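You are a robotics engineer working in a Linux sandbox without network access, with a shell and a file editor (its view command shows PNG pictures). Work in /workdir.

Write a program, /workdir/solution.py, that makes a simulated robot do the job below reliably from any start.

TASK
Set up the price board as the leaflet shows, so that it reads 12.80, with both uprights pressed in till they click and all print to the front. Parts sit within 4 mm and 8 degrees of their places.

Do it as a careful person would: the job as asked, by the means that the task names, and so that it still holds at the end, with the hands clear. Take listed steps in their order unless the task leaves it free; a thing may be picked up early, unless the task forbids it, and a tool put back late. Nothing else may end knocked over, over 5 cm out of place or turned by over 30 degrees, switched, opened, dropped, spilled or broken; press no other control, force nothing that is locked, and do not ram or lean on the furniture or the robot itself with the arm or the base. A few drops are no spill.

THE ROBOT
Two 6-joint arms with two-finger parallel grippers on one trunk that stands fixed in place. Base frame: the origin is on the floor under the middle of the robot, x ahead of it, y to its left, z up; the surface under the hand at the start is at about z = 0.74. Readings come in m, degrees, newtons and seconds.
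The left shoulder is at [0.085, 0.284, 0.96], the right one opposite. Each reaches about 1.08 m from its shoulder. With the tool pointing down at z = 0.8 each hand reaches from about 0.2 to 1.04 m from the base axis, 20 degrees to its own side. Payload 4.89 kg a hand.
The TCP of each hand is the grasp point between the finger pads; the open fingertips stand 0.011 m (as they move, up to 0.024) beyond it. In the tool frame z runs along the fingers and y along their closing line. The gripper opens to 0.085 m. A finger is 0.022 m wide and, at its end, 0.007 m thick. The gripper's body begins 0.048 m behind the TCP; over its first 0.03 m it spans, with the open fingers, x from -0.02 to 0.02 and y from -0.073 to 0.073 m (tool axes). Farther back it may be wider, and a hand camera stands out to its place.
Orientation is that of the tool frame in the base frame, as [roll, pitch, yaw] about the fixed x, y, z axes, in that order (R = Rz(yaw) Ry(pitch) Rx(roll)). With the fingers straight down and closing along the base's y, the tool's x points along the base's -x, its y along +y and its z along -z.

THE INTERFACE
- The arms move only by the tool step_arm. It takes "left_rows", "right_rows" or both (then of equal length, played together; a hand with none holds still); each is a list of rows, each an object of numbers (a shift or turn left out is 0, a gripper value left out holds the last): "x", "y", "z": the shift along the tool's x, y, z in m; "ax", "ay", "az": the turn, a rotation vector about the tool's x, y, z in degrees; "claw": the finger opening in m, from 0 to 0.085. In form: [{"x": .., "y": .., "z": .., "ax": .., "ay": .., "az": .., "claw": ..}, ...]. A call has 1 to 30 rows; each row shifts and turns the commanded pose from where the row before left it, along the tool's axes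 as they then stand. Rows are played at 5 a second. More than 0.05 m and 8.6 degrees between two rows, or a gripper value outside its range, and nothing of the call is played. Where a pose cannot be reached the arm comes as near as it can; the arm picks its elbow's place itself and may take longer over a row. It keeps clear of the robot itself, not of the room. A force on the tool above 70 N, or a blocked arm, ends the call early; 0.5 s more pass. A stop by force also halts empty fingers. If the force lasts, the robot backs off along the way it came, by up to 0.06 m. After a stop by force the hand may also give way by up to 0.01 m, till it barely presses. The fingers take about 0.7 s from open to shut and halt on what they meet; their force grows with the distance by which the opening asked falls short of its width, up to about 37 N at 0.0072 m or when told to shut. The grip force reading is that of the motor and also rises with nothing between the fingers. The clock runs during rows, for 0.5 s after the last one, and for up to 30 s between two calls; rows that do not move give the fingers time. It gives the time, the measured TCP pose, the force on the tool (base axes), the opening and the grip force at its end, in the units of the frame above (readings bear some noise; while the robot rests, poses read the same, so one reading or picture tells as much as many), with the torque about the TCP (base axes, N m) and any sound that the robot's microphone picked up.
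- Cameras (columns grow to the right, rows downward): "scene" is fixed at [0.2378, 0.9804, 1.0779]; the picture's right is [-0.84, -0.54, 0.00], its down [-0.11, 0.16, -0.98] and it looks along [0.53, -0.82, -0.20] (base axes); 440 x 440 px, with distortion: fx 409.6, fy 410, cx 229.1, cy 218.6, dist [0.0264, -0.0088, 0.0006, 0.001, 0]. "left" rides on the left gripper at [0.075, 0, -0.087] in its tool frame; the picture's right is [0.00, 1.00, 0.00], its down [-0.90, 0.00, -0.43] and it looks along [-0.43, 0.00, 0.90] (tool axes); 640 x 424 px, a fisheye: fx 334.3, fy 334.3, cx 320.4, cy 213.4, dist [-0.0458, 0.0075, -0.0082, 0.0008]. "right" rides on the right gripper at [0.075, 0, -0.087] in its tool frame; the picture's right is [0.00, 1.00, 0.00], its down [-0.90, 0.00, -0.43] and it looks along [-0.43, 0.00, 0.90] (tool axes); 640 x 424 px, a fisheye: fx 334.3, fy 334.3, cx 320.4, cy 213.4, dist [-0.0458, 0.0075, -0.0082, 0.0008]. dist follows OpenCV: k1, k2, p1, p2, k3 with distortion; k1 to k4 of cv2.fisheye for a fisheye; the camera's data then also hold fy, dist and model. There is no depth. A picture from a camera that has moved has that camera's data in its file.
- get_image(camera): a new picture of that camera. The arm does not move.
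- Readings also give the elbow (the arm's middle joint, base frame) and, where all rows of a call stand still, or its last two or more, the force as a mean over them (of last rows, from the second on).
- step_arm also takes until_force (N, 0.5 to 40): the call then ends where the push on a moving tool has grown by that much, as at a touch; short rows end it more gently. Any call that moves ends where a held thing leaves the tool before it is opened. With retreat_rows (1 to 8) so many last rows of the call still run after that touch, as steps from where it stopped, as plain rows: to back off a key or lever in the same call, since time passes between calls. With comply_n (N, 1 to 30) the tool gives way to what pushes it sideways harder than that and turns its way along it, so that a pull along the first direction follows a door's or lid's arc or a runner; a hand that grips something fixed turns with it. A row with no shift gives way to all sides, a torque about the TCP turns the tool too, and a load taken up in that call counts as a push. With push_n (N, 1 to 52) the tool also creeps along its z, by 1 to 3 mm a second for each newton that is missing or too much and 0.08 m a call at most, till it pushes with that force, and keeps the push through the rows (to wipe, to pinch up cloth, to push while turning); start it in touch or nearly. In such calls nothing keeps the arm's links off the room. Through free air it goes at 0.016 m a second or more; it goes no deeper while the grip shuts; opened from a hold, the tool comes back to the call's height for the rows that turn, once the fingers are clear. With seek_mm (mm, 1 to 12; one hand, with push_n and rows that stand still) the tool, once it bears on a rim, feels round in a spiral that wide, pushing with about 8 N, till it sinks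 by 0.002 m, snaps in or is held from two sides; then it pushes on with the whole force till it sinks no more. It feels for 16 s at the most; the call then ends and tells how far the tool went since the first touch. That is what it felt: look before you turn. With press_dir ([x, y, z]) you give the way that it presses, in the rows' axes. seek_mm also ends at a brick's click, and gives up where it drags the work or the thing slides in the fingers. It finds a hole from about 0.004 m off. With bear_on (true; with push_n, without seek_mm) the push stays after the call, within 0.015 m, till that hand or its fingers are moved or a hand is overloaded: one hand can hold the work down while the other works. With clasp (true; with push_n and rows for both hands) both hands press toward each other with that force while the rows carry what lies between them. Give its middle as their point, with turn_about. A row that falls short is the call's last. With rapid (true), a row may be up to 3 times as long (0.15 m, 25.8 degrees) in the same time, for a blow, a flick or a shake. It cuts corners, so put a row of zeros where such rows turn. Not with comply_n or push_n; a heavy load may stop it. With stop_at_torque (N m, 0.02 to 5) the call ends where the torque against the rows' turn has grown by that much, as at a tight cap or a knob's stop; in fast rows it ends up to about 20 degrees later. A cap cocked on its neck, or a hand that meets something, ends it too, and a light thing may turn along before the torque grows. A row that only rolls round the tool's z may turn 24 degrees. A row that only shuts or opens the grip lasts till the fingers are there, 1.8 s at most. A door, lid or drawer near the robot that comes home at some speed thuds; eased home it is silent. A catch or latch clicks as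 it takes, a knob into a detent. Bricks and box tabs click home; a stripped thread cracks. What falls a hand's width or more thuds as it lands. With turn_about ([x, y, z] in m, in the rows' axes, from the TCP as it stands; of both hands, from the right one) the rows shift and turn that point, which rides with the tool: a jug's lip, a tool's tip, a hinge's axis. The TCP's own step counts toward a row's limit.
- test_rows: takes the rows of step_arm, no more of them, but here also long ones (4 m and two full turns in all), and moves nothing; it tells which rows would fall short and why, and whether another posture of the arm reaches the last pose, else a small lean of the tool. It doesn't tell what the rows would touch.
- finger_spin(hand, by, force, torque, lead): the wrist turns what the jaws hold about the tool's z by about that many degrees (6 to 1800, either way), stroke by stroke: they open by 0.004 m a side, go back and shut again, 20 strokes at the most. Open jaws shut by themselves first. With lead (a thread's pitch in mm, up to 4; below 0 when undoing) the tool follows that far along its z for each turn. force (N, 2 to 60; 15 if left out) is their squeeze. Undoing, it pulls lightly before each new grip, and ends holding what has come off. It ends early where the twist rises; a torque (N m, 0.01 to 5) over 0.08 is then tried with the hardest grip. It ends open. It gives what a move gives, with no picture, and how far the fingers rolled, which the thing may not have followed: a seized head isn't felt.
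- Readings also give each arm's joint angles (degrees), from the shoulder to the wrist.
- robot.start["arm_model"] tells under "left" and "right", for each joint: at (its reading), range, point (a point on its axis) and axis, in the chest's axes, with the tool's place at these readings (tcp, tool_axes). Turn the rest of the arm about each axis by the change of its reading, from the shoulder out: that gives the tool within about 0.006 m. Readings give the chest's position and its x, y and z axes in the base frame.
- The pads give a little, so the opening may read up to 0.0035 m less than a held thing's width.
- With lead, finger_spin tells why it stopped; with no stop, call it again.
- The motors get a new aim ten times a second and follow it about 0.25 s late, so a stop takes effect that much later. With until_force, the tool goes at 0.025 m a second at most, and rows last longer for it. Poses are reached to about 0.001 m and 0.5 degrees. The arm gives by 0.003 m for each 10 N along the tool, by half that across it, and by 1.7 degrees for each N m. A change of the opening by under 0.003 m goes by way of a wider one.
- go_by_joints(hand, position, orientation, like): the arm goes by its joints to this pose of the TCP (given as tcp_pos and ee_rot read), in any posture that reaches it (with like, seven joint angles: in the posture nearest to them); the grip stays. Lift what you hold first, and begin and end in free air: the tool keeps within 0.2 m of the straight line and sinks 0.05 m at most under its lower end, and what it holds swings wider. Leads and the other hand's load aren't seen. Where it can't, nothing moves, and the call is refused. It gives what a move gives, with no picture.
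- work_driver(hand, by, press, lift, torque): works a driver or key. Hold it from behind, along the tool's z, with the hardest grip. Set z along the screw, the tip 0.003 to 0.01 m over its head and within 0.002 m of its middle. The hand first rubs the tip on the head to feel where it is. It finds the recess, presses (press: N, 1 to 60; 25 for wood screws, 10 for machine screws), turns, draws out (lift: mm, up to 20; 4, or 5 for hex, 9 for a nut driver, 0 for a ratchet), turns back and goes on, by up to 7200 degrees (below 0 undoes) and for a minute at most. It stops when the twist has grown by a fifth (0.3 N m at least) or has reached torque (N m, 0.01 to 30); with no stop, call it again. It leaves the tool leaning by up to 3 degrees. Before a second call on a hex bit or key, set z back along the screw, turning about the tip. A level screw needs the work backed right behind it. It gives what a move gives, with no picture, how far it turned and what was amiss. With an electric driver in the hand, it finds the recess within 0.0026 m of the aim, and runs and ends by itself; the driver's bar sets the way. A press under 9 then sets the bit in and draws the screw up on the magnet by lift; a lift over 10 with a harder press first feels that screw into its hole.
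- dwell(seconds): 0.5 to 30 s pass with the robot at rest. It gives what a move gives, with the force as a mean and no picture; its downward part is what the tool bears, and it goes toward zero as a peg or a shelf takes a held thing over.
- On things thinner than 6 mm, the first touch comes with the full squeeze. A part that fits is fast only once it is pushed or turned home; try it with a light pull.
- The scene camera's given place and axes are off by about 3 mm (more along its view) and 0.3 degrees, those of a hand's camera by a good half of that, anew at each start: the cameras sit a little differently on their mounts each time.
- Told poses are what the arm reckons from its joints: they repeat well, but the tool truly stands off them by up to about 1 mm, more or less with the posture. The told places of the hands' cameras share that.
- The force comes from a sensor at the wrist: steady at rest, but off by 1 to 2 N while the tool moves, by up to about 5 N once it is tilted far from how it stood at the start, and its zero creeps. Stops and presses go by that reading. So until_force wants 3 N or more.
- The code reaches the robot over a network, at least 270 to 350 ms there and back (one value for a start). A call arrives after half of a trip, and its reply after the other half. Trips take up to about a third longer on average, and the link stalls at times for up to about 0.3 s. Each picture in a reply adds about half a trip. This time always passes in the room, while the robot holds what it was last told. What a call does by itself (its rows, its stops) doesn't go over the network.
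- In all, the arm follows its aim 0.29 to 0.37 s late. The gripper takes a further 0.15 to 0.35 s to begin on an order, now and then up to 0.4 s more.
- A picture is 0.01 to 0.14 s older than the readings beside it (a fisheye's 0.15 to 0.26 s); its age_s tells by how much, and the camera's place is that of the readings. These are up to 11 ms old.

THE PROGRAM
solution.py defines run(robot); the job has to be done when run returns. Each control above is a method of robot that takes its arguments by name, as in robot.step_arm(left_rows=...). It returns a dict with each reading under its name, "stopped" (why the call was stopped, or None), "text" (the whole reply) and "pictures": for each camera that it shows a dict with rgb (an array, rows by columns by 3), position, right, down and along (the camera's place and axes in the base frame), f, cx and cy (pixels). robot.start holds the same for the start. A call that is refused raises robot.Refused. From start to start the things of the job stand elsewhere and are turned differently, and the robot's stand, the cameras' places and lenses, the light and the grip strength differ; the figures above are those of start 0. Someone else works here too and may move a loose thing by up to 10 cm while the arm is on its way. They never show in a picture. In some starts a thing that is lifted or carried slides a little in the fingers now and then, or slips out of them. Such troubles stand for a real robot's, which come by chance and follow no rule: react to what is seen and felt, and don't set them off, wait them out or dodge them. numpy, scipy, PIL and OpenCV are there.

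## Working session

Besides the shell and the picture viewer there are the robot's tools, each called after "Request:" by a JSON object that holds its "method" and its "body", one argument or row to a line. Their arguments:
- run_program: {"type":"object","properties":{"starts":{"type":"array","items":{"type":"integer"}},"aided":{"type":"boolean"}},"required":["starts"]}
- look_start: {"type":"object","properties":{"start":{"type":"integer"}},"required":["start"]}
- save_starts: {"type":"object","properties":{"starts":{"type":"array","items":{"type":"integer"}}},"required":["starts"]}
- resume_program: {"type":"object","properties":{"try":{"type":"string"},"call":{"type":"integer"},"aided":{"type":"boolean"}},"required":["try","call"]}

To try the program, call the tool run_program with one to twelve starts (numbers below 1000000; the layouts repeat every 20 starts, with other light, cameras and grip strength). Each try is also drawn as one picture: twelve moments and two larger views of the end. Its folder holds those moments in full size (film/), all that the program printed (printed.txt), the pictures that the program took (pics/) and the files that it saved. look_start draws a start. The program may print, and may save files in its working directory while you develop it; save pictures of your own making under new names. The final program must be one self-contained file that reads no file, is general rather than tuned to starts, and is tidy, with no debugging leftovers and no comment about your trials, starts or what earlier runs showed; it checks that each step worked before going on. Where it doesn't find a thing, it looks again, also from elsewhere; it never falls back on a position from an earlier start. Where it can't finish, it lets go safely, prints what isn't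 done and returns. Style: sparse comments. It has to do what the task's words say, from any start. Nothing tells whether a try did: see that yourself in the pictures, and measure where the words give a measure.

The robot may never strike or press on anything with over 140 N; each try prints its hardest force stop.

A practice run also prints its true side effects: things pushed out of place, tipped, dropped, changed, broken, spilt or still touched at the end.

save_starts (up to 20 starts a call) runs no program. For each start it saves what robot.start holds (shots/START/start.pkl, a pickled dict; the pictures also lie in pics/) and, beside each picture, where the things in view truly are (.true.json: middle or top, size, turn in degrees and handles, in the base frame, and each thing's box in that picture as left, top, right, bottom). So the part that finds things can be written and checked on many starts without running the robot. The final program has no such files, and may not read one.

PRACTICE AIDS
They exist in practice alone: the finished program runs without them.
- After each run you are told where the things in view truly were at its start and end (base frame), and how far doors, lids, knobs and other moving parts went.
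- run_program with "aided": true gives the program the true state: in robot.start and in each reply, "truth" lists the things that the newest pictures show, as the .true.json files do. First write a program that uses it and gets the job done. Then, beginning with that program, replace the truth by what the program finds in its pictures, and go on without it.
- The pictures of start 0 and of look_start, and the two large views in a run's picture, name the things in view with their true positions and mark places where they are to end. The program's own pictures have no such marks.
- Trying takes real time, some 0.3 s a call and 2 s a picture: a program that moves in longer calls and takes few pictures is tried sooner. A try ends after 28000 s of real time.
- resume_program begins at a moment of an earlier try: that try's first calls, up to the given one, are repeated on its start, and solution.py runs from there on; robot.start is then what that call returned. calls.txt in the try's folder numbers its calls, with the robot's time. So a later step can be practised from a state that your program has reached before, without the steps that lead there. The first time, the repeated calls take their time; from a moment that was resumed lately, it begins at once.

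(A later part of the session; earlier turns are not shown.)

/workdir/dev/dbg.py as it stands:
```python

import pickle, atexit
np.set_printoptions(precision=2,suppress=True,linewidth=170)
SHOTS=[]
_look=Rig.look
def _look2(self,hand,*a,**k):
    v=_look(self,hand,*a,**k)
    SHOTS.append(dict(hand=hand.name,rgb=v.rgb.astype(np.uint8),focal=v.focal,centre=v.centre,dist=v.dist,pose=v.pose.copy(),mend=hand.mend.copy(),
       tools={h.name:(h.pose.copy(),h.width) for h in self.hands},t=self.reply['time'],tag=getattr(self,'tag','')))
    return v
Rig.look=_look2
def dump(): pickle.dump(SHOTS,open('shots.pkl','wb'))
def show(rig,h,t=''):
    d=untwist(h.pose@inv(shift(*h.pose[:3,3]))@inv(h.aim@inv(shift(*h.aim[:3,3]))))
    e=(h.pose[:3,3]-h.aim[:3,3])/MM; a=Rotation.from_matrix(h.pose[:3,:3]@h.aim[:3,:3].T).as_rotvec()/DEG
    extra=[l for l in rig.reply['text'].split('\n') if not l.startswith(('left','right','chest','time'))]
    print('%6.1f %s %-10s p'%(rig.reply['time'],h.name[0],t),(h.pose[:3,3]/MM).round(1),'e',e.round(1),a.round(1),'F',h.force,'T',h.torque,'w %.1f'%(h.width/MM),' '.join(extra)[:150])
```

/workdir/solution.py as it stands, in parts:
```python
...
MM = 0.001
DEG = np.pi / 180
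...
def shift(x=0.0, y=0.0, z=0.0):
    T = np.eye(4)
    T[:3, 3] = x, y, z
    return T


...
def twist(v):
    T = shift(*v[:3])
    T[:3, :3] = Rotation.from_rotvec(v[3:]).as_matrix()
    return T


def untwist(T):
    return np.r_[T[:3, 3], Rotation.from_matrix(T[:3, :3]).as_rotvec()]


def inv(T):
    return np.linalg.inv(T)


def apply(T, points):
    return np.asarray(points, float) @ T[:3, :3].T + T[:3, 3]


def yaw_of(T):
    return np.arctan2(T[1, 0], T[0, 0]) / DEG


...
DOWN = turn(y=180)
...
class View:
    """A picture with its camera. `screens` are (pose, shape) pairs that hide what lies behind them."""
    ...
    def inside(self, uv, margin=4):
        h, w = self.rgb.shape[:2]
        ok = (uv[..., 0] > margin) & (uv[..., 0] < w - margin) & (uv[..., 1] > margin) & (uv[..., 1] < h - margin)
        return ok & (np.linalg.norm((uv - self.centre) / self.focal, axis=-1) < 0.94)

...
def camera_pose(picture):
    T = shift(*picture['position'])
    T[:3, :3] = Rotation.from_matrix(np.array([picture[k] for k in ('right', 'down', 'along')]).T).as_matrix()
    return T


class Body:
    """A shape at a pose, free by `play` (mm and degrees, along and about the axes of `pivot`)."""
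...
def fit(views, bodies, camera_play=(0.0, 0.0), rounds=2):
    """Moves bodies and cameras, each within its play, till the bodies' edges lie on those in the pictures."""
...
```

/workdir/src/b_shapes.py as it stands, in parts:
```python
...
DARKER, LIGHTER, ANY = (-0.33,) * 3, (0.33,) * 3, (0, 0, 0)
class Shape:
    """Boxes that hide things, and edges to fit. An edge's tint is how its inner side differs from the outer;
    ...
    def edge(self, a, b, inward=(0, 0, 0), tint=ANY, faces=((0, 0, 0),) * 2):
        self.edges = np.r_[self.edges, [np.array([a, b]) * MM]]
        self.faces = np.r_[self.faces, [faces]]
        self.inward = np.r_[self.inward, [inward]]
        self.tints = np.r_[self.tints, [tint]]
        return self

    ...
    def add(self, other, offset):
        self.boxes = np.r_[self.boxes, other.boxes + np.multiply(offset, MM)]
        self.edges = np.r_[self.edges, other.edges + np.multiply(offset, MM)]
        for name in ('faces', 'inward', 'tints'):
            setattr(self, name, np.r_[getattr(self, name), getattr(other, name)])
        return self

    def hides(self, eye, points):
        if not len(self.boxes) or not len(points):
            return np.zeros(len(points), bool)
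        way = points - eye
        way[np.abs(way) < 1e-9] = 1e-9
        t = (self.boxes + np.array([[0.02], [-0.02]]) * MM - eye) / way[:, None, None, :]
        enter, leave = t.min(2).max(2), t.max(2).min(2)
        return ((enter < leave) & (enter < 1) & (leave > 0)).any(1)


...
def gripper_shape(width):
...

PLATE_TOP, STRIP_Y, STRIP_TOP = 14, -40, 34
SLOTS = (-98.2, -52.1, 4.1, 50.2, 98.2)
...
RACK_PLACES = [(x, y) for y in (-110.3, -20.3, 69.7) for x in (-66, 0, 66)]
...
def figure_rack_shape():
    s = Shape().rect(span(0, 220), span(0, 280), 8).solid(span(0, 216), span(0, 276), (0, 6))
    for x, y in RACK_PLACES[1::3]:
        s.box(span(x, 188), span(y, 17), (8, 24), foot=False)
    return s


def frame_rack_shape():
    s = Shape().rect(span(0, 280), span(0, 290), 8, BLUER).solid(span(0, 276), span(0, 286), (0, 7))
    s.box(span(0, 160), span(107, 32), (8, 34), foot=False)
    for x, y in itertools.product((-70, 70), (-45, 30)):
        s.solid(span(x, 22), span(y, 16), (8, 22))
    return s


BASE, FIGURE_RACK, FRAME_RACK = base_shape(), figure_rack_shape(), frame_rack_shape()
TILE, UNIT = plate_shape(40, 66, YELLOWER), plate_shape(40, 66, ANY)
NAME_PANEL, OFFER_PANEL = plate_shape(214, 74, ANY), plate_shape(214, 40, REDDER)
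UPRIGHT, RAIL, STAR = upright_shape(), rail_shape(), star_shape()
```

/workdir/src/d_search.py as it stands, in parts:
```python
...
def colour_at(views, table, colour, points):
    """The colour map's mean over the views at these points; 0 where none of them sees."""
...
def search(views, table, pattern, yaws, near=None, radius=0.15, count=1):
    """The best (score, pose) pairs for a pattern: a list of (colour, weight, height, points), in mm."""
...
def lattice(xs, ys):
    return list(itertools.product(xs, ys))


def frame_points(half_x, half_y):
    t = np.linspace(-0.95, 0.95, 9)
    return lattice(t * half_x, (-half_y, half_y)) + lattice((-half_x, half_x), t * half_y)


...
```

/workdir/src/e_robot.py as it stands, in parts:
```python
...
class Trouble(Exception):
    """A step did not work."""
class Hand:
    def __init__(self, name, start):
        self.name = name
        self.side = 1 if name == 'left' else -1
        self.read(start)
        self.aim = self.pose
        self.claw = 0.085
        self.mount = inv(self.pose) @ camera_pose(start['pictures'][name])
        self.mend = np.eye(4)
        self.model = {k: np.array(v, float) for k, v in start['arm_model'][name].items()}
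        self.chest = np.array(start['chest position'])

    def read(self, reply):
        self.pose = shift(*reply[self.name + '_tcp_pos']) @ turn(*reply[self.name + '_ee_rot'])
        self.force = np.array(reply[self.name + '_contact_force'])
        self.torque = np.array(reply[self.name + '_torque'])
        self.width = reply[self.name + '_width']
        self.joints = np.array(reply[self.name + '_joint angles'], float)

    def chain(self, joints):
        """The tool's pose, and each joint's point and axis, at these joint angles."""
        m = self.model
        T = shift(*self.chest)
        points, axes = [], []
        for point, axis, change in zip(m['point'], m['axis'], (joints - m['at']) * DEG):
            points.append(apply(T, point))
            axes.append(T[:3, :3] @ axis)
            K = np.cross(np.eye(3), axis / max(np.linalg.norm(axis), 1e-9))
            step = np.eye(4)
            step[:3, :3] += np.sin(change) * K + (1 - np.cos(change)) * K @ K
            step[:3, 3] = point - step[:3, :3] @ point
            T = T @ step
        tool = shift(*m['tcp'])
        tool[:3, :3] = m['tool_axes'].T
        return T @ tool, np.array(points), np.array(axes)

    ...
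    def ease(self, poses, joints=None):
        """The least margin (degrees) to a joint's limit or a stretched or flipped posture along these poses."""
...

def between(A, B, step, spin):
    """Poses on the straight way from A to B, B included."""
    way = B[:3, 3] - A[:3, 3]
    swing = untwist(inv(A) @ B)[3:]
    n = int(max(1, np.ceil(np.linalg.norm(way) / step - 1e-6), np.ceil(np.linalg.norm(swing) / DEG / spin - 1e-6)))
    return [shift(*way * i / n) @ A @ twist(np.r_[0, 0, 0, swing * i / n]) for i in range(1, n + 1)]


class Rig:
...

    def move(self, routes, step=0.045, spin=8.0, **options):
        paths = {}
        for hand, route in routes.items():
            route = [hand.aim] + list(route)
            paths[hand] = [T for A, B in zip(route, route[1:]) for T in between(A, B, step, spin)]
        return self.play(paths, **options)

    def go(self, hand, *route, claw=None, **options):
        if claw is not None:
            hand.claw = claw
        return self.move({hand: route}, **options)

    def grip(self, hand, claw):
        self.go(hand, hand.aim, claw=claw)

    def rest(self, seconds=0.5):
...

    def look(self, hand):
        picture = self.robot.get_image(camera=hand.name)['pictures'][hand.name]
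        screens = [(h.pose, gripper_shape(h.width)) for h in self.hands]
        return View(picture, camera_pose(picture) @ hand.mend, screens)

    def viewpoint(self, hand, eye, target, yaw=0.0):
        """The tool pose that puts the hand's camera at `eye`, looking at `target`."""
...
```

```bash
cd /workdir; python3 - <<'E'
s=open('src/b_shapes.py').read()
s=s.replace('''PLATE_TOP, STRIP_Y''','''def open_fingers_shape():
    s = Shape()
    for k in (-1, 1):
        s.edge((10.6, k * 44.45, -26.6), (10.6, k * 44.45, 10.1), (0, k, 0), LIGHTER)
        s.edge((10.6, k * 49.7, -26.6), (10.6, k * 49.7, -2), (0, -k, 0), LIGHTER)
        s.edge((10.6, k * 44.45, -26.6), (10.6, k * 49.7, -26.6), (0, 0, 1), LIGHTER)
        s.edge((10.6, k * 42.6, 10.1), (10.6, k * 49.7, 10.1), (0, 0, -1), DARKER)
        s.edge((10.6, k * 42.6, 10.1), (-10.6, k * 42.6, 10.1), (0, 0, -1), DARKER)
        s.edge((-10.6, k * 42.6, 10.1), (-10.6, k * 42.6, -26.6), (0, k, 0), DARKER)
    return s


PLATE_TOP, STRIP_Y''')
s=s.replace('''    def hides(self''','''    def distance(self, points):
        """Each point's distance from the nearest box, below 0 inside."""
        over = np.maximum(self.boxes[:, 0] - points[..., None, :], points[..., None, :] - self.boxes[:, 1])
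        return (np.linalg.norm(np.maximum(over, 0), axis=-1) + np.minimum(over.max(-1), 0)).min(-1)

    def skin(self, spacing=0.012):
        """Points all over the boxes."""
        return np.vstack([list(itertools.product(*[np.linspace(a, b, 2 + int((b - a) / spacing)) for a, b in box.T]))
                          for box in self.boxes])

    def hides(self''')
open('src/b_shapes.py','w').write(s)

s=open('src/e_robot.py').read()
s=s.replace('''    def move(self, routes, step=0.045, spin=8.0, **options):
        paths = {}
        for hand, route in routes.items():
            route = [hand.aim] + list(route)
            paths[hand] = [T for A, B in zip(route, route[1:]) for T in between(A, B, step, spin)]
''','''    def move(self, routes, step=0.045, spin=8.0, settle=2, **options):
        paths = {}
        for hand, route in routes.items():
            route = [hand.aim] + list(route)
            paths[hand] = [T for A, B in zip(route, route[1:]) for T in between(A, B, step, spin)] + route[-1:] * settle
''')
s=s.replace('''        self.go(hand, hand.aim, claw=claw)
''','''        self.go(hand, hand.aim, claw=claw, settle=0)
''')
s=s.replace('''        self.mend = np.eye(4)
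''','''        self.mend = np.eye(4)
        self.mends = []
''')
s=s.replace('''    def look(self, hand):
        picture = self.robot.get_image(camera=hand.name)['pictures'][hand.name]
''','''    def look(self, hand, picture=None):
        picture = picture or self.robot.get_image(camera=hand.name)['pictures'][hand.name]
        if hand.width > 0.084 and len(hand.mends) < 5:
            hand.calibrate(picture)
''')
s=s.replace('''    def chain(self''','''    def calibrate(self, picture):
        """Corrects the camera's told place by where it sees its own open fingers."""
        view, fingers = View(picture), Body(open_fingers_shape(), self.pose, reach=12)
        fit([view], [fingers], (2.0, 0.25), rounds=3)
        if fingers.match > 0.6:
            self.mends.append(untwist(inv(camera_pose(picture)) @ view.pose))
            self.mend = twist(np.median(self.mends, axis=0))

    def chain(self''')
s=s.replace('''

def between(''','''
    def route(self, goal, height, start=None):
        """Up to `height`, across and down to the goal; the wrist turns the way round that it can."""
        start = self.aim if start is None else start
        first, last = (shift(z=max(height - T[2, 3], 0)) @ T for T in (start, goal))
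        direct = [first, last, goal]
        if self.ease(direct) > 5:
            return direct
        return [first, shift(*(first[:3, 3] + last[:3, 3]) / 2) @ DOWN, last, goal]


def between(''')
s=s.replace('''            route = [hand.aim] + list(route)
''','''            route = [hand.aim] + [B for A, B in zip([hand.aim] + list(route), route[:-1]) if not np.allclose(A, B)] \\
                + [route[-1]]
''')
open('src/e_robot.py','w').write(s)
E
cat > src/f_table.py <<'E'

# ---------------------------------------------------------------- the table and what stands on it

FACING = -90.0
ALL_YAWS, RACK_YAWS = np.arange(0, 360, 3.0), np.arange(FACING - 40, FACING + 41, 2.0)
ON_TABLE = (5, 5, 0.3, 0.05, 0.05, 2)
CAMERA_PLAY = (0.7, 0.15)
HIGH = 1.04


def at(x=0.0, y=0.0, z=0.0):
    return shift(x * MM, y * MM, z * MM)


def outline(half_x, half_y):
    return np.array([(x, y, 0) for x, y in frame_points(half_x, half_y) + lattice((-half_x, half_x), (-half_y, half_y))])


def floor_gap(poses, half, obstacles):
    """For a rectangle at each of these (x, y, yaw), its distance from the nearest (pose, half sizes) rectangle."""
    def distance(points, sizes):
        over = np.abs(points) - sizes
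        return (np.linalg.norm(np.maximum(over, 0), axis=-1) + np.minimum(over.max(-1), 0)).min(-1)

    def pairs(z):
        return np.stack([z.real, z.imag], -1)

    poses = np.asarray(poses, float)
    middle, spin = (poses[..., 0] + 1j * poses[..., 1])[..., None], np.exp(1j * poses[..., 2:] * DEG)
    least = np.full(poses.shape[:-1], np.inf)
    for T, sizes in obstacles:
        other, other_spin = T[0, 3] + 1j * T[1, 3], np.exp(1j * yaw_of(T) * DEG)
        own, its = outline(*half) @ [1, 1j, 0], outline(*sizes) @ [1, 1j, 0]
        least = np.minimum(least, distance(pairs((middle + spin * own - other) / other_spin), sizes))
        least = np.minimum(least, distance(pairs((other + other_spin * its - middle) / spin), half))
    return least


def flat(T):
    return np.array([T[0, 3], T[1, 3], yaw_of(T)])


class Table:
    """Where things are, as last seen."""

    def __init__(self, rig):
        self.rig = rig
        self.z = 0.74
        self.edge = None
        self.base = self.figure_rack = self.frame_rack = self.rail = None
        self.tiles = [Body(TILE, None) for _ in range(6)] + [Body(UNIT, None), Body(STAR, None)]
        self.frame_parts = [Body(s, None) for s in (UPRIGHT, UPRIGHT, NAME_PANEL, OFFER_PANEL)]

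    def survey(self):
        rig = self.rig
        views = [rig.look(hand, rig.robot.start['pictures'][hand.name]) for hand in rig.hands]
        for eye_x, aim_x, eye_y, aim_y in ((0.42, 0.76, 0.3, 0.25), (0.66, 1.05, 0.2, 0.12), (0.52, 0.7, 0.2, 0.0),
                                           (0.64, 1.0, 0.45, 0.5)):
            rig.move({hand: hand.route(rig.viewpoint(hand, (eye_x, hand.side * eye_y, 1.16),
                                                     (aim_x, hand.side * aim_y, self.z)), HIGH) for hand in rig.hands})
            views += [rig.look(hand) for hand in rig.hands]
            if len(views) >= 6 and self.find_all(views):
                return
        raise Trouble('not every part was found')

    def find_all(self, views):
        self.base = self.find(views, BASE, BASE_PATTERN, ALL_YAWS, 0.55)
        self.frame_rack = self.find(views, FRAME_RACK, FRAME_RACK_PATTERN, RACK_YAWS, 0.5)
        self.figure_rack = self.find(views, FULL_FIGURE_RACK, FIGURE_RACK_PATTERN, RACK_YAWS, 0.35)
        if self.base is None or self.frame_rack is None or self.figure_rack is None:
            return False
        self.edge = self.find_edge(views)
        self.rail = self.find_rail(views)
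        return self.rail is not None

    def find(self, views, shape, pattern, yaws, least, near=None):
        score, pose = search(views, self.z, pattern, yaws, near)[0]
        if score < least:
            return None
        body = Body(shape, pose, ON_TABLE)
        fit(views, [body], CAMERA_PLAY, rounds=3)
        return body.pose if body.match > 0.35 else None

    def rail_floor(self, pose):
        return 8 * MM * np.all(np.abs(apply(inv(self.frame_rack), pose[:3, 3])[:2]) < 0.14)

    def find_rail(self, views, near=None):
        best, found = 0.9, None
        for score, pose in search(views, self.z, RAIL_PATTERN, ALL_YAWS[:60], near, count=4):
            if score > 0.5 and pose[0, 3] > self.edge and BASE.distance(apply(inv(self.base), pose[:3, 3])) > 0.005:
                body = Body(RAIL, shift(z=self.rail_floor(pose)) @ pose, ON_TABLE, reach=10)
                fit(views, [body], CAMERA_PLAY, rounds=3)
                if body.match > 0.4 and score + body.match > best:
                    best, found = score + body.match, body.pose
        return found

    def find_edge(self, views):
        """The x of the table's front edge, between the racks."""
        racks = np.array([self.figure_rack[:3, 3], self.frame_rack[:3, 3]])
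        sure = racks[:, 0].min() - 0.14
        xs, ys = np.arange(sure - 0.2, sure + 0.03, 0.002), racks[:, 1].mean() + np.linspace(-0.25, 0.25, 26)
        pale = colour_at(views, self.z, 'pale', np.stack(np.meshgrid(xs, ys, [self.z], indexing='ij'), -1)[:, :, 0])
        share = (pale > 0.5).mean(1)
        rise = share[8:] - share[:-8]
        if rise.max() < 0.3:
            return sure
        return min(sure, xs[4:-4][rise > 0.9 * rise.max()].max())

    def obstacles(self, rail=True):
        racks = [(self.figure_rack, (0.11, 0.14)), (self.frame_rack, (0.14, 0.145))]
        return racks + [(self.rail, (0.128, 0.012))] * rail

    def room(self, tool, width):
        """The gripper's distance from what stands in the racks."""
        points = apply(tool, gripper_shape(width).skin())
        return min(shape.distance(apply(inv(pose), points)).min()
                   for pose, shape in ((self.figure_rack, FULL_FIGURE_RACK), (self.frame_rack, FULL_FRAME_RACK)))


FULL_FIGURE_RACK = figure_rack_shape().add(STAR, (*RACK_PLACES[7], 10)).add(UNIT, (*RACK_PLACES[8], 10))
for place in RACK_PLACES[:6]:
    FULL_FIGURE_RACK.add(TILE, (*place, 10))
FULL_FRAME_RACK = frame_rack_shape().add(UPRIGHT, (-50, 107, 10)).add(UPRIGHT, (50, 107, 10))
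FULL_FRAME_RACK.add(NAME_PANEL, (0, 30, 8)).add(OFFER_PANEL, (0, -45, 8))

E
cat > dev/e5.py <<'E'
def run(robot):
    g=Rig(robot); t=Table(g)
    try:
        t.survey()
    except Trouble as e: print(e)
    print('edge',t.edge)
    for n in('base','figure_rack','frame_rack','rail'):
        T=getattr(t,n); print(n,None if T is None else flat(T)*[1000,1000,1])
    print([untwist(h.mend)/np.repeat([MM,DEG],3) for h in g.hands], [len(h.mends) for h in g.hands])
    L=g.left
    F=t.figure_rack
    g.go(L,*L.route(g.viewpoint(L,apply(F,(0,-0.24,0.22)),apply(F,(0,-0.03,0.04)),yaw_of(F)+90),HIGH)); g.look(L)
    g.go(L,*L.route(g.viewpoint(L,(0.45,0.2,1.15),(1.0,0.2,1.3)),HIGH)); g.look(L)
    g.go(L,g.viewpoint(L,(0.6,0.2,1.15),(1.0,0.2,1.3))); g.look(L)
    dump()
E
cat src/*.py dev/dbg.py dev/e5.py > solution.py; python3 -c "import solution"
```

```text
(no output)
```

Request:
{"method": "run_program", "body": {
  "starts": [2,15,17]
}}

```text
start 2: the program ran to its end; ended at 19 s after 12 calls; force stops 0; side effects: none; picture: runs/006_start2/film.png
truly, at the start (base frame, m): price board base middle [0.855, -0.025, 0.764], turned 173.0 degrees; figure one tile middle [0.687, 0.282, 0.783], turned -87.0 degrees; figure two tile middle [0.773, 0.353, 0.783], turned -87.0 degrees; figure eight tile middle [0.679, 0.414, 0.783], turned -87.0 degrees; figure zero tile middle [0.769, 0.419, 0.783], turned -87.0 degrees; unit tile middle [0.866, 0.292, 0.783], turned -87.0 degrees; name panel middle [0.838, -0.271, 0.785], turned -88.0 degrees; offer panel middle [0.763, -0.273, 0.768], turned -88.0 degrees; top rail middle [0.634, -0.266, 0.751], turned 86.0 degrees; star flash middle [0.862, 0.358, 0.795], turned -87.0 degrees; grooved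 upright middle [0.914, -0.219, 0.85], turned -88.0 degrees; grooved upright middle [0.916, -0.319, 0.85], turned -88.0 degrees; figure seven tile middle [0.683, 0.348, 0.783], turned -87.0 degrees; frame rack middle [0.808, -0.272, 0.757], turned -88.0 degrees; figure four tile middle [0.777, 0.287, 0.783], turned -87.0 degrees; figure rack middle [0.793, 0.354, 0.752], turned -87.0 degrees
truly, at the end (base frame, m): price board base middle [0.855, -0.025, 0.764], turned 173.0 degrees; figure one tile middle [0.687, 0.282, 0.783], turned -87.0 degrees; figure two tile middle [0.773, 0.353, 0.783], turned -87.0 degrees; figure eight tile middle [0.679, 0.414, 0.783], turned -87.0 degrees; figure zero tile middle [0.769, 0.419, 0.783], turned -87.0 degrees; unit tile middle [0.866, 0.292, 0.783], turned -87.0 degrees; name panel middle [0.838, -0.271, 0.785], turned -88.0 degrees; offer panel middle [0.763, -0.273, 0.768], turned -88.0 degrees; top rail middle [0.634, -0.266, 0.751], turned 86.0 degrees; star flash middle [0.862, 0.358, 0.795], turned -87.0 degrees; grooved upright middle [0.914, -0.219, 0.85], turned -88.0 degrees; grooved upright middle [0.916, -0.319, 0.85], turned -88.0 degrees; frame rack middle [0.808, -0.272, 0.757], turned -88.0 degrees; figure four tile middle [0.777, 0.287, 0.783], turned -87.0 degrees
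edge 0.6010738917349512
base [854.33 -25.55 173.19]
figure_rack [793.07 354.35 -86.69]
frame_rack [ 808.27 -271.42  -88.67]
rail [ 633.74 -266.71   85.85]
[array([ 0.38,  0.42,  1.41, -0.03,  0.12,  0.13]), array([-1.36,  1.71,  2.59, -0.05, -0.  ,  0.06])] [3, 3]

start 15: the program ran to its end; ended at 20 s after 12 calls; force stops 0; side effects: none; picture: runs/006_start15/film.png
truly, at the start (base frame, m): price board base middle [1.002, -0.106, 0.764], turned 164.0 degrees; figure one tile middle [0.68, 0.184, 0.783], turned -89.0 degrees; figure two tile middle [0.769, 0.252, 0.783], turned -89.0 degrees; figure eight tile middle [0.678, 0.316, 0.783], turned -89.0 degrees; figure zero tile middle [0.768, 0.318, 0.783], turned -89.0 degrees; unit tile middle [0.86, 0.188, 0.783], turned -89.0 degrees; name panel middle [0.826, -0.387, 0.785], turned -80.0 degrees; offer panel middle [0.752, -0.401, 0.768], turned -80.0 degrees; top rail middle [0.69, -0.412, 0.759], turned -80.0 degrees; star flash middle [0.858, 0.254, 0.795], turned -89.0 degrees; grooved upright middle [0.893, -0.325, 0.85], turned -80.0 degrees; grooved upright middle [0.911, -0.423, 0.85], turned -80.0 degrees; frame rack middle [0.797, -0.393, 0.757], turned -80.0 degrees; figure seven tile middle [0.679, 0.25, 0.783], turned -89.0 degrees; figure four tile middle [0.77, 0.186, 0.783], turned -89.0 degrees; figure rack middle [0.789, 0.252, 0.752], turned -89.0 degrees
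truly, at the end (base frame, m): price board base middle [1.002, -0.106, 0.764], turned 164.0 degrees; figure one tile middle [0.68, 0.184, 0.783], turned -89.0 degrees; figure two tile middle [0.769, 0.252, 0.783], turned -89.0 degrees; figure eight tile middle [0.678, 0.316, 0.783], turned -89.0 degrees; figure zero tile middle [0.768, 0.318, 0.783], turned -89.0 degrees; unit tile middle [0.86, 0.188, 0.783], turned -89.0 degrees; name panel middle [0.826, -0.387, 0.785], turned -80.0 degrees; offer panel middle [0.752, -0.401, 0.768], turned -80.0 degrees; top rail middle [0.69, -0.412, 0.759], turned -80.0 degrees; star flash middle [0.858, 0.254, 0.795], turned -89.0 degrees; grooved upright middle [0.893, -0.325, 0.85], turned -80.0 degrees; grooved upright middle [0.911, -0.423, 0.85], turned -80.0 degrees; frame rack middle [0.797, -0.393, 0.757], turned -80.0 degrees; figure seven tile middle [0.679, 0.25, 0.783], turned -89.0 degrees; figure four tile middle [0.77, 0.186, 0.783], turned -89.0 degrees
edge 0.6031948586041302
base [ 999.15 -107.01  164.41]
figure_rack [789.19 251.97 -88.83]
frame_rack [ 795.81 -392.42  -79.99]
rail [ 689.63 -412.42  100.03]
[array([ 0.88, -1.68,  1.56,  0.06,  0.16,  0.1 ]), array([ 1.22,  0.45, -1.9 , -0.07,  0.09,  0.02])] [3, 3]

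start 17: the program ran to its end; ended at 20 s after 12 calls; force stops 0; side effects: none; picture: runs/006_start17/film.png
truly, at the start (base frame, m): price board base middle [0.79, 0.042, 0.764], turned 106.0 degrees; figure one tile middle [0.703, 0.28, 0.783], turned -86.0 degrees; figure two tile middle [0.789, 0.352, 0.783], turned -86.0 degrees; figure eight tile middle [0.694, 0.411, 0.783], turned -86.0 degrees; figure zero tile middle [0.784, 0.418, 0.783], turned -86.0 degrees; unit tile middle [0.883, 0.293, 0.783], turned -86.0 degrees; name panel middle [0.83, -0.275, 0.785], turned -90.0 degrees; offer panel middle [0.755, -0.275, 0.768], turned -90.0 degrees; top rail middle [1.059, -0.189, 0.751], turned -97.0 degrees; star flash middle [0.878, 0.358, 0.795], turned -86.0 degrees; grooved upright middle [0.907, -0.225, 0.85], turned -90.0 degrees; grooved upright middle [0.907, -0.325, 0.85], turned -90.0 degrees; figure seven tile middle [0.699, 0.346, 0.783], turned -86.0 degrees; figure four tile middle [0.793, 0.286, 0.783], turned -86.0 degrees; figure rack middle [0.808, 0.353, 0.752], turned -86.0 degrees; frame rack middle [0.8, -0.275, 0.757], turned -90.0 degrees
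truly, at the end (base frame, m): price board base middle [0.79, 0.042, 0.764], turned 106.0 degrees; figure one tile middle [0.703, 0.28, 0.783], turned -86.0 degrees; figure two tile middle [0.789, 0.352, 0.783], turned -86.0 degrees; figure eight tile middle [0.694, 0.411, 0.783], turned -86.0 degrees; figure zero tile middle [0.784, 0.418, 0.783], turned -86.0 degrees; unit tile middle [0.883, 0.293, 0.783], turned -86.0 degrees; name panel middle [0.83, -0.275, 0.785], turned -90.0 degrees; offer panel middle [0.755, -0.275, 0.768], turned -90.0 degrees; top rail middle [1.059, -0.189, 0.751], turned -97.0 degrees; star flash middle [0.878, 0.358, 0.795], turned -86.0 degrees; grooved upright middle [0.907, -0.225, 0.85], turned -90.0 degrees; grooved upright middle [0.907, -0.325, 0.85], turned -90.0 degrees; frame rack middle [0.8, -0.275, 0.757], turned -90.0 degrees
edge 0.5982190882540599
base [790.47  41.57 106.15]
figure_rack [808.54 352.67 -85.98]
frame_rack [ 798.22 -274.22  -90.09]
rail [1055.66 -191.04   82.95]
[array([ 0.23, -1.34, -3.53,  0.01, -0.07, -0.18]), array([-1.18, -0.04,  0.06, -0.06, -0.02, -0.02])] [3, 3]
```

```bash
cd /workdir; ls; ls runs; wc -l src/* dev/*.py; cat src/a_geom.py src/b_shapes.py
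```

```text
dev
pics
runs
shots
solution.py
src
start0
v
002_start0
003_start8
004_start8
005_start8
006_start15
006_start17
006_start2
   65 src/a_geom.py
  164 src/b_shapes.py
  195 src/c_vision.py
  106 src/d_search.py
  171 src/e_robot.py
  125 src/f_table.py
   17 dev/dbg.py
   12 dev/e1.py
   33 dev/e2.py
   55 dev/e3.py
   32 dev/e4.py
   15 dev/e5.py
   36 dev/geo.py
   45 dev/lib0.py
   15 dev/m1.py
   35 dev/m2.py
   12 dev/mont.py
   11 dev/t.py
   86 dev/vis.py
 1230 total
"""Sets up the price board: tiles 1 2 8 0 and unit, two uprights, two panels, top rail, star."""
import itertools

import cv2
import numpy as np
from scipy.ndimage import gaussian_filter1d
from scipy.optimize import linear_sum_assignment
from scipy.spatial.transform import Rotation

MM = 0.001
DEG = np.pi / 180
UP = np.array([0.0, 0.0, 1.0])


# ---------------------------------------------------------------- poses (4 x 4 matrices)

def shift(x=0.0, y=0.0, z=0.0):
    T = np.eye(4)
    T[:3, 3] = x, y, z
    return T


def turn(x=0.0, y=0.0, z=0.0):
    T = np.eye(4)
    T[:3, :3] = Rotation.from_euler('xyz', [x, y, z], degrees=True).as_matrix()
    return T


def twist(v):
    T = shift(*v[:3])
    T[:3, :3] = Rotation.from_rotvec(v[3:]).as_matrix()
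    return T


def untwist(T):
    return np.r_[T[:3, 3], Rotation.from_matrix(T[:3, :3]).as_rotvec()]


def inv(T):
    return np.linalg.inv(T)


def apply(T, points):
    return np.asarray(points, float) @ T[:3, :3].T + T[:3, 3]


def yaw_of(T):
    return np.arctan2(T[1, 0], T[0, 0]) / DEG


def wrap(angle, period=360.0):
    return (angle + period / 2) % period - period / 2


def planar(x, y, yaw, z):
    return shift(x, y, z) @ turn(z=yaw)


def apart(A, B):
    d = untwist(inv(A) @ B)
    return np.linalg.norm(d[:3]), np.linalg.norm(d[3:]) / DEG


DOWN = turn(y=180)


# ---------------------------------------------------------------- shapes (mm; x to the right, y to the back, z up)

REDDER, YELLOWER, BLUER, ORANGER = (0.9, -0.6, -0.3), (0.45, 0.35, -0.8), (-0.8, 0.0, 0.8), (0.8, -0.2, -0.6)
DARKER, LIGHTER, ANY = (-0.33,) * 3, (0.33,) * 3, (0, 0, 0)


class Shape:
    """Boxes that hide things, and edges to fit. An edge's tint is how its inner side differs from the outer;
    on an edge between two faces it holds only where one of them is turned away."""

    def __init__(self):
        self.boxes = np.zeros((0, 2, 3))
        self.edges = np.zeros((0, 2, 3))
        self.faces = np.zeros((0, 2, 3))
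        self.inward = np.zeros((0, 3))
        self.tints = np.zeros((0, 3))

    def edge(self, a, b, inward=(0, 0, 0), tint=ANY, faces=((0, 0, 0),) * 2):
        self.edges = np.r_[self.edges, [np.array([a, b]) * MM]]
        self.faces = np.r_[self.faces, [faces]]
        self.inward = np.r_[self.inward, [inward]]
        self.tints = np.r_[self.tints, [tint]]
        return self

    def rect(self, xs, ys, z, tint=ANY):
        for x, side in zip(sorted(xs), (1, -1)):
            self.edge((x, ys[0], z), (x, ys[1], z), (side, 0, 0), tint)
        for y, side in zip(sorted(ys), (1, -1)):
            self.edge((xs[0], y, z), (xs[1], y, z), (0, side, 0), tint)
        return self

    def solid(self, xs, ys, zs):
        self.boxes = np.r_[self.boxes, [np.sort(np.array([xs, ys, zs]), axis=1).T * MM]]
        return self

    def box(self, xs, ys, zs, tint=ANY, foot=True, top=True):
        ends = np.sort(np.array([xs, ys, zs], float), axis=1)
        for axis, i, j in itertools.product(range(3), (0, 1), (0, 1)):
            u, v = (axis + 1) % 3, (axis + 2) % 3
            points = np.zeros((2, 3))
            points[:, axis], points[:, u], points[:, v] = ends[axis], ends[u, i], ends[v, j]
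            faces = np.eye(3)[[u, v]] * [[2 * i - 1], [2 * j - 1]]
            if (foot or faces[:, 2].min() >= 0) and (top or faces[:, 2].max() <= 0):
                self.edge(*points, -faces.sum(0), tint, faces)
        return self.solid(xs, ys, zs)

    def add(self, other, offset):
        self.boxes = np.r_[self.boxes, other.boxes + np.multiply(offset, MM)]
        self.edges = np.r_[self.edges, other.edges + np.multiply(offset, MM)]
        for name in ('faces', 'inward', 'tints'):
            setattr(self, name, np.r_[getattr(self, name), getattr(other, name)])
        return self

    def distance(self, points):
        """Each point's distance from the nearest box, below 0 inside."""
        over = np.maximum(self.boxes[:, 0] - points[..., None, :], points[..., None, :] - self.boxes[:, 1])
        return (np.linalg.norm(np.maximum(over, 0), axis=-1) + np.minimum(over.max(-1), 0)).min(-1)

    def skin(self, spacing=0.012):
        """Points all over the boxes."""
        return np.vstack([list(itertools.product(*[np.linspace(a, b, 2 + int((b - a) / spacing)) for a, b in box.T]))
                          for box in self.boxes])

    def hides(self, eye, points):
        if not len(self.boxes) or not len(points):
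            return np.zeros(len(points), bool)
        way = points - eye
        way[np.abs(way) < 1e-9] = 1e-9
        t = (self.boxes + np.array([[0.02], [-0.02]]) * MM - eye) / way[:, None, None, :]
        enter, leave = t.min(2).max(2), t.max(2).min(2)
        return ((enter < leave) & (enter < 1) & (leave > 0)).any(1)


def span(middle, size):
    return middle - size / 2, middle + size / 2


def tip_depth(width):
    """How far the fingertips stand beyond the TCP."""
    return np.sqrt(0.057 ** 2 - (width / 2 - 0.006) ** 2) - 0.0327


def gripper_shape(width):
    half, tip = width / MM / 2, tip_depth(width) / MM
    s = Shape().solid((-39, 39), (-44, 44), (-250, -72)).solid((-22, 22), (-74, 74), (-80, -47))
    s.solid((58, 95), (-20, 20), (-125, -92))
    for side in (-1, 1):
        s.solid((-11.5, 11.5), (side * half, side * (half + 9)), (tip - 22, tip + 0.5))
        s.solid((-11.5, 11.5), (side * half, side * (half + 15)), (tip - 45, tip - 12))
        s.solid((-20, 20), (side * (half * 0.6 + 1), side * (half + 36)), (-50, tip - 36))
    return s


def open_fingers_shape():
    s = Shape()
    for k in (-1, 1):
        s.edge((10.6, k * 44.45, -26.6), (10.6, k * 44.45, 10.1), (0, k, 0), LIGHTER)
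        s.edge((10.6, k * 49.7, -26.6), (10.6, k * 49.7, -2), (0, -k, 0), LIGHTER)
        s.edge((10.6, k * 44.45, -26.6), (10.6, k * 49.7, -26.6), (0, 0, 1), LIGHTER)
        s.edge((10.6, k * 42.6, 10.1), (10.6, k * 49.7, 10.1), (0, 0, -1), DARKER)
        s.edge((10.6, k * 42.6, 10.1), (-10.6, k * 42.6, 10.1), (0, 0, -1), DARKER)
        s.edge((-10.6, k * 42.6, 10.1), (-10.6, k * 42.6, -26.6), (0, k, 0), DARKER)
    return s


PLATE_TOP, STRIP_Y, STRIP_TOP = 14, -40, 34
SLOTS = (-98.2, -52.1, 4.1, 50.2, 98.2)
SOCKET_X, SOCKET_Y, SOCKET_TOP = 112.4, 35.4, 42
RACK_PLACES = [(x, y) for y in (-110.3, -20.3, 69.7) for x in (-66, 0, 66)]


def base_shape():
    s = Shape().solid(span(0, 266), span(0, 126), (0, PLATE_TOP - 0.5)).rect(span(0, 270), span(0, 129.8), 11.5, DARKER)
    s.box(span(0, 250.5), span(STRIP_Y, 18.2), (PLATE_TOP, STRIP_TOP), REDDER)
    s.box(span(-24, 9.1), span(STRIP_Y, 4.1), (STRIP_TOP, 48), YELLOWER, foot=False)
    for x in SLOTS:
        s.rect(span(x, 43.6), span(STRIP_Y, 7), STRIP_TOP, DARKER)
    for x in (-SOCKET_X, SOCKET_X):
        s.box(span(x, 36), span(SOCKET_Y, 30), (PLATE_TOP, SOCKET_TOP), foot=False)
        s.rect(span(x, 24.6), span(SOCKET_Y, 18.3), SOCKET_TOP, DARKER)
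    return s


def plate_shape(width, height, tint):
    return Shape().box(span(0, width), span(0, 4), (0, height), tint)


def upright_shape():
    s = Shape().box(span(0, 20), span(0, 14), (0, 190), top=False)
    for y in (-6.5, 6.5):
        s.edge((-8.7, y, 200), (8.7, y, 200)).solid(span(0, 17.4), (y, 0.72 * y), (190, 200))
    return s


def rail_shape():
    return Shape().box(span(0, 256), span(0, 24), (0, 22), DARKER).rect(span(0, 28.6), span(0, 6.5), 22, DARKER)


def star_shape():
    s = Shape().box(span(0, 24), span(0, 3), (0, 22), ORANGER, top=False)
    return s.solid(span(0, 50), span(0, 3), (30, 80))


def figure_rack_shape():
    s = Shape().rect(span(0, 220), span(0, 280), 8).solid(span(0, 216), span(0, 276), (0, 6))
    for x, y in RACK_PLACES[1::3]:
        s.box(span(x, 188), span(y, 17), (8, 24), foot=False)
    return s


def frame_rack_shape():
    s = Shape().rect(span(0, 280), span(0, 290), 8, BLUER).solid(span(0, 276), span(0, 286), (0, 7))
    s.box(span(0, 160), span(107, 32), (8, 34), foot=False)
    for x, y in itertools.product((-70, 70), (-45, 30)):
        s.solid(span(x, 22), span(y, 16), (8, 22))
    return s


BASE, FIGURE_RACK, FRAME_RACK = base_shape(), figure_rack_shape(), frame_rack_shape()
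TILE, UNIT = plate_shape(40, 66, YELLOWER), plate_shape(40, 66, ANY)
NAME_PANEL, OFFER_PANEL = plate_shape(214, 74, ANY), plate_shape(214, 40, REDDER)
UPRIGHT, RAIL, STAR = upright_shape(), rail_shape(), star_shape()
```

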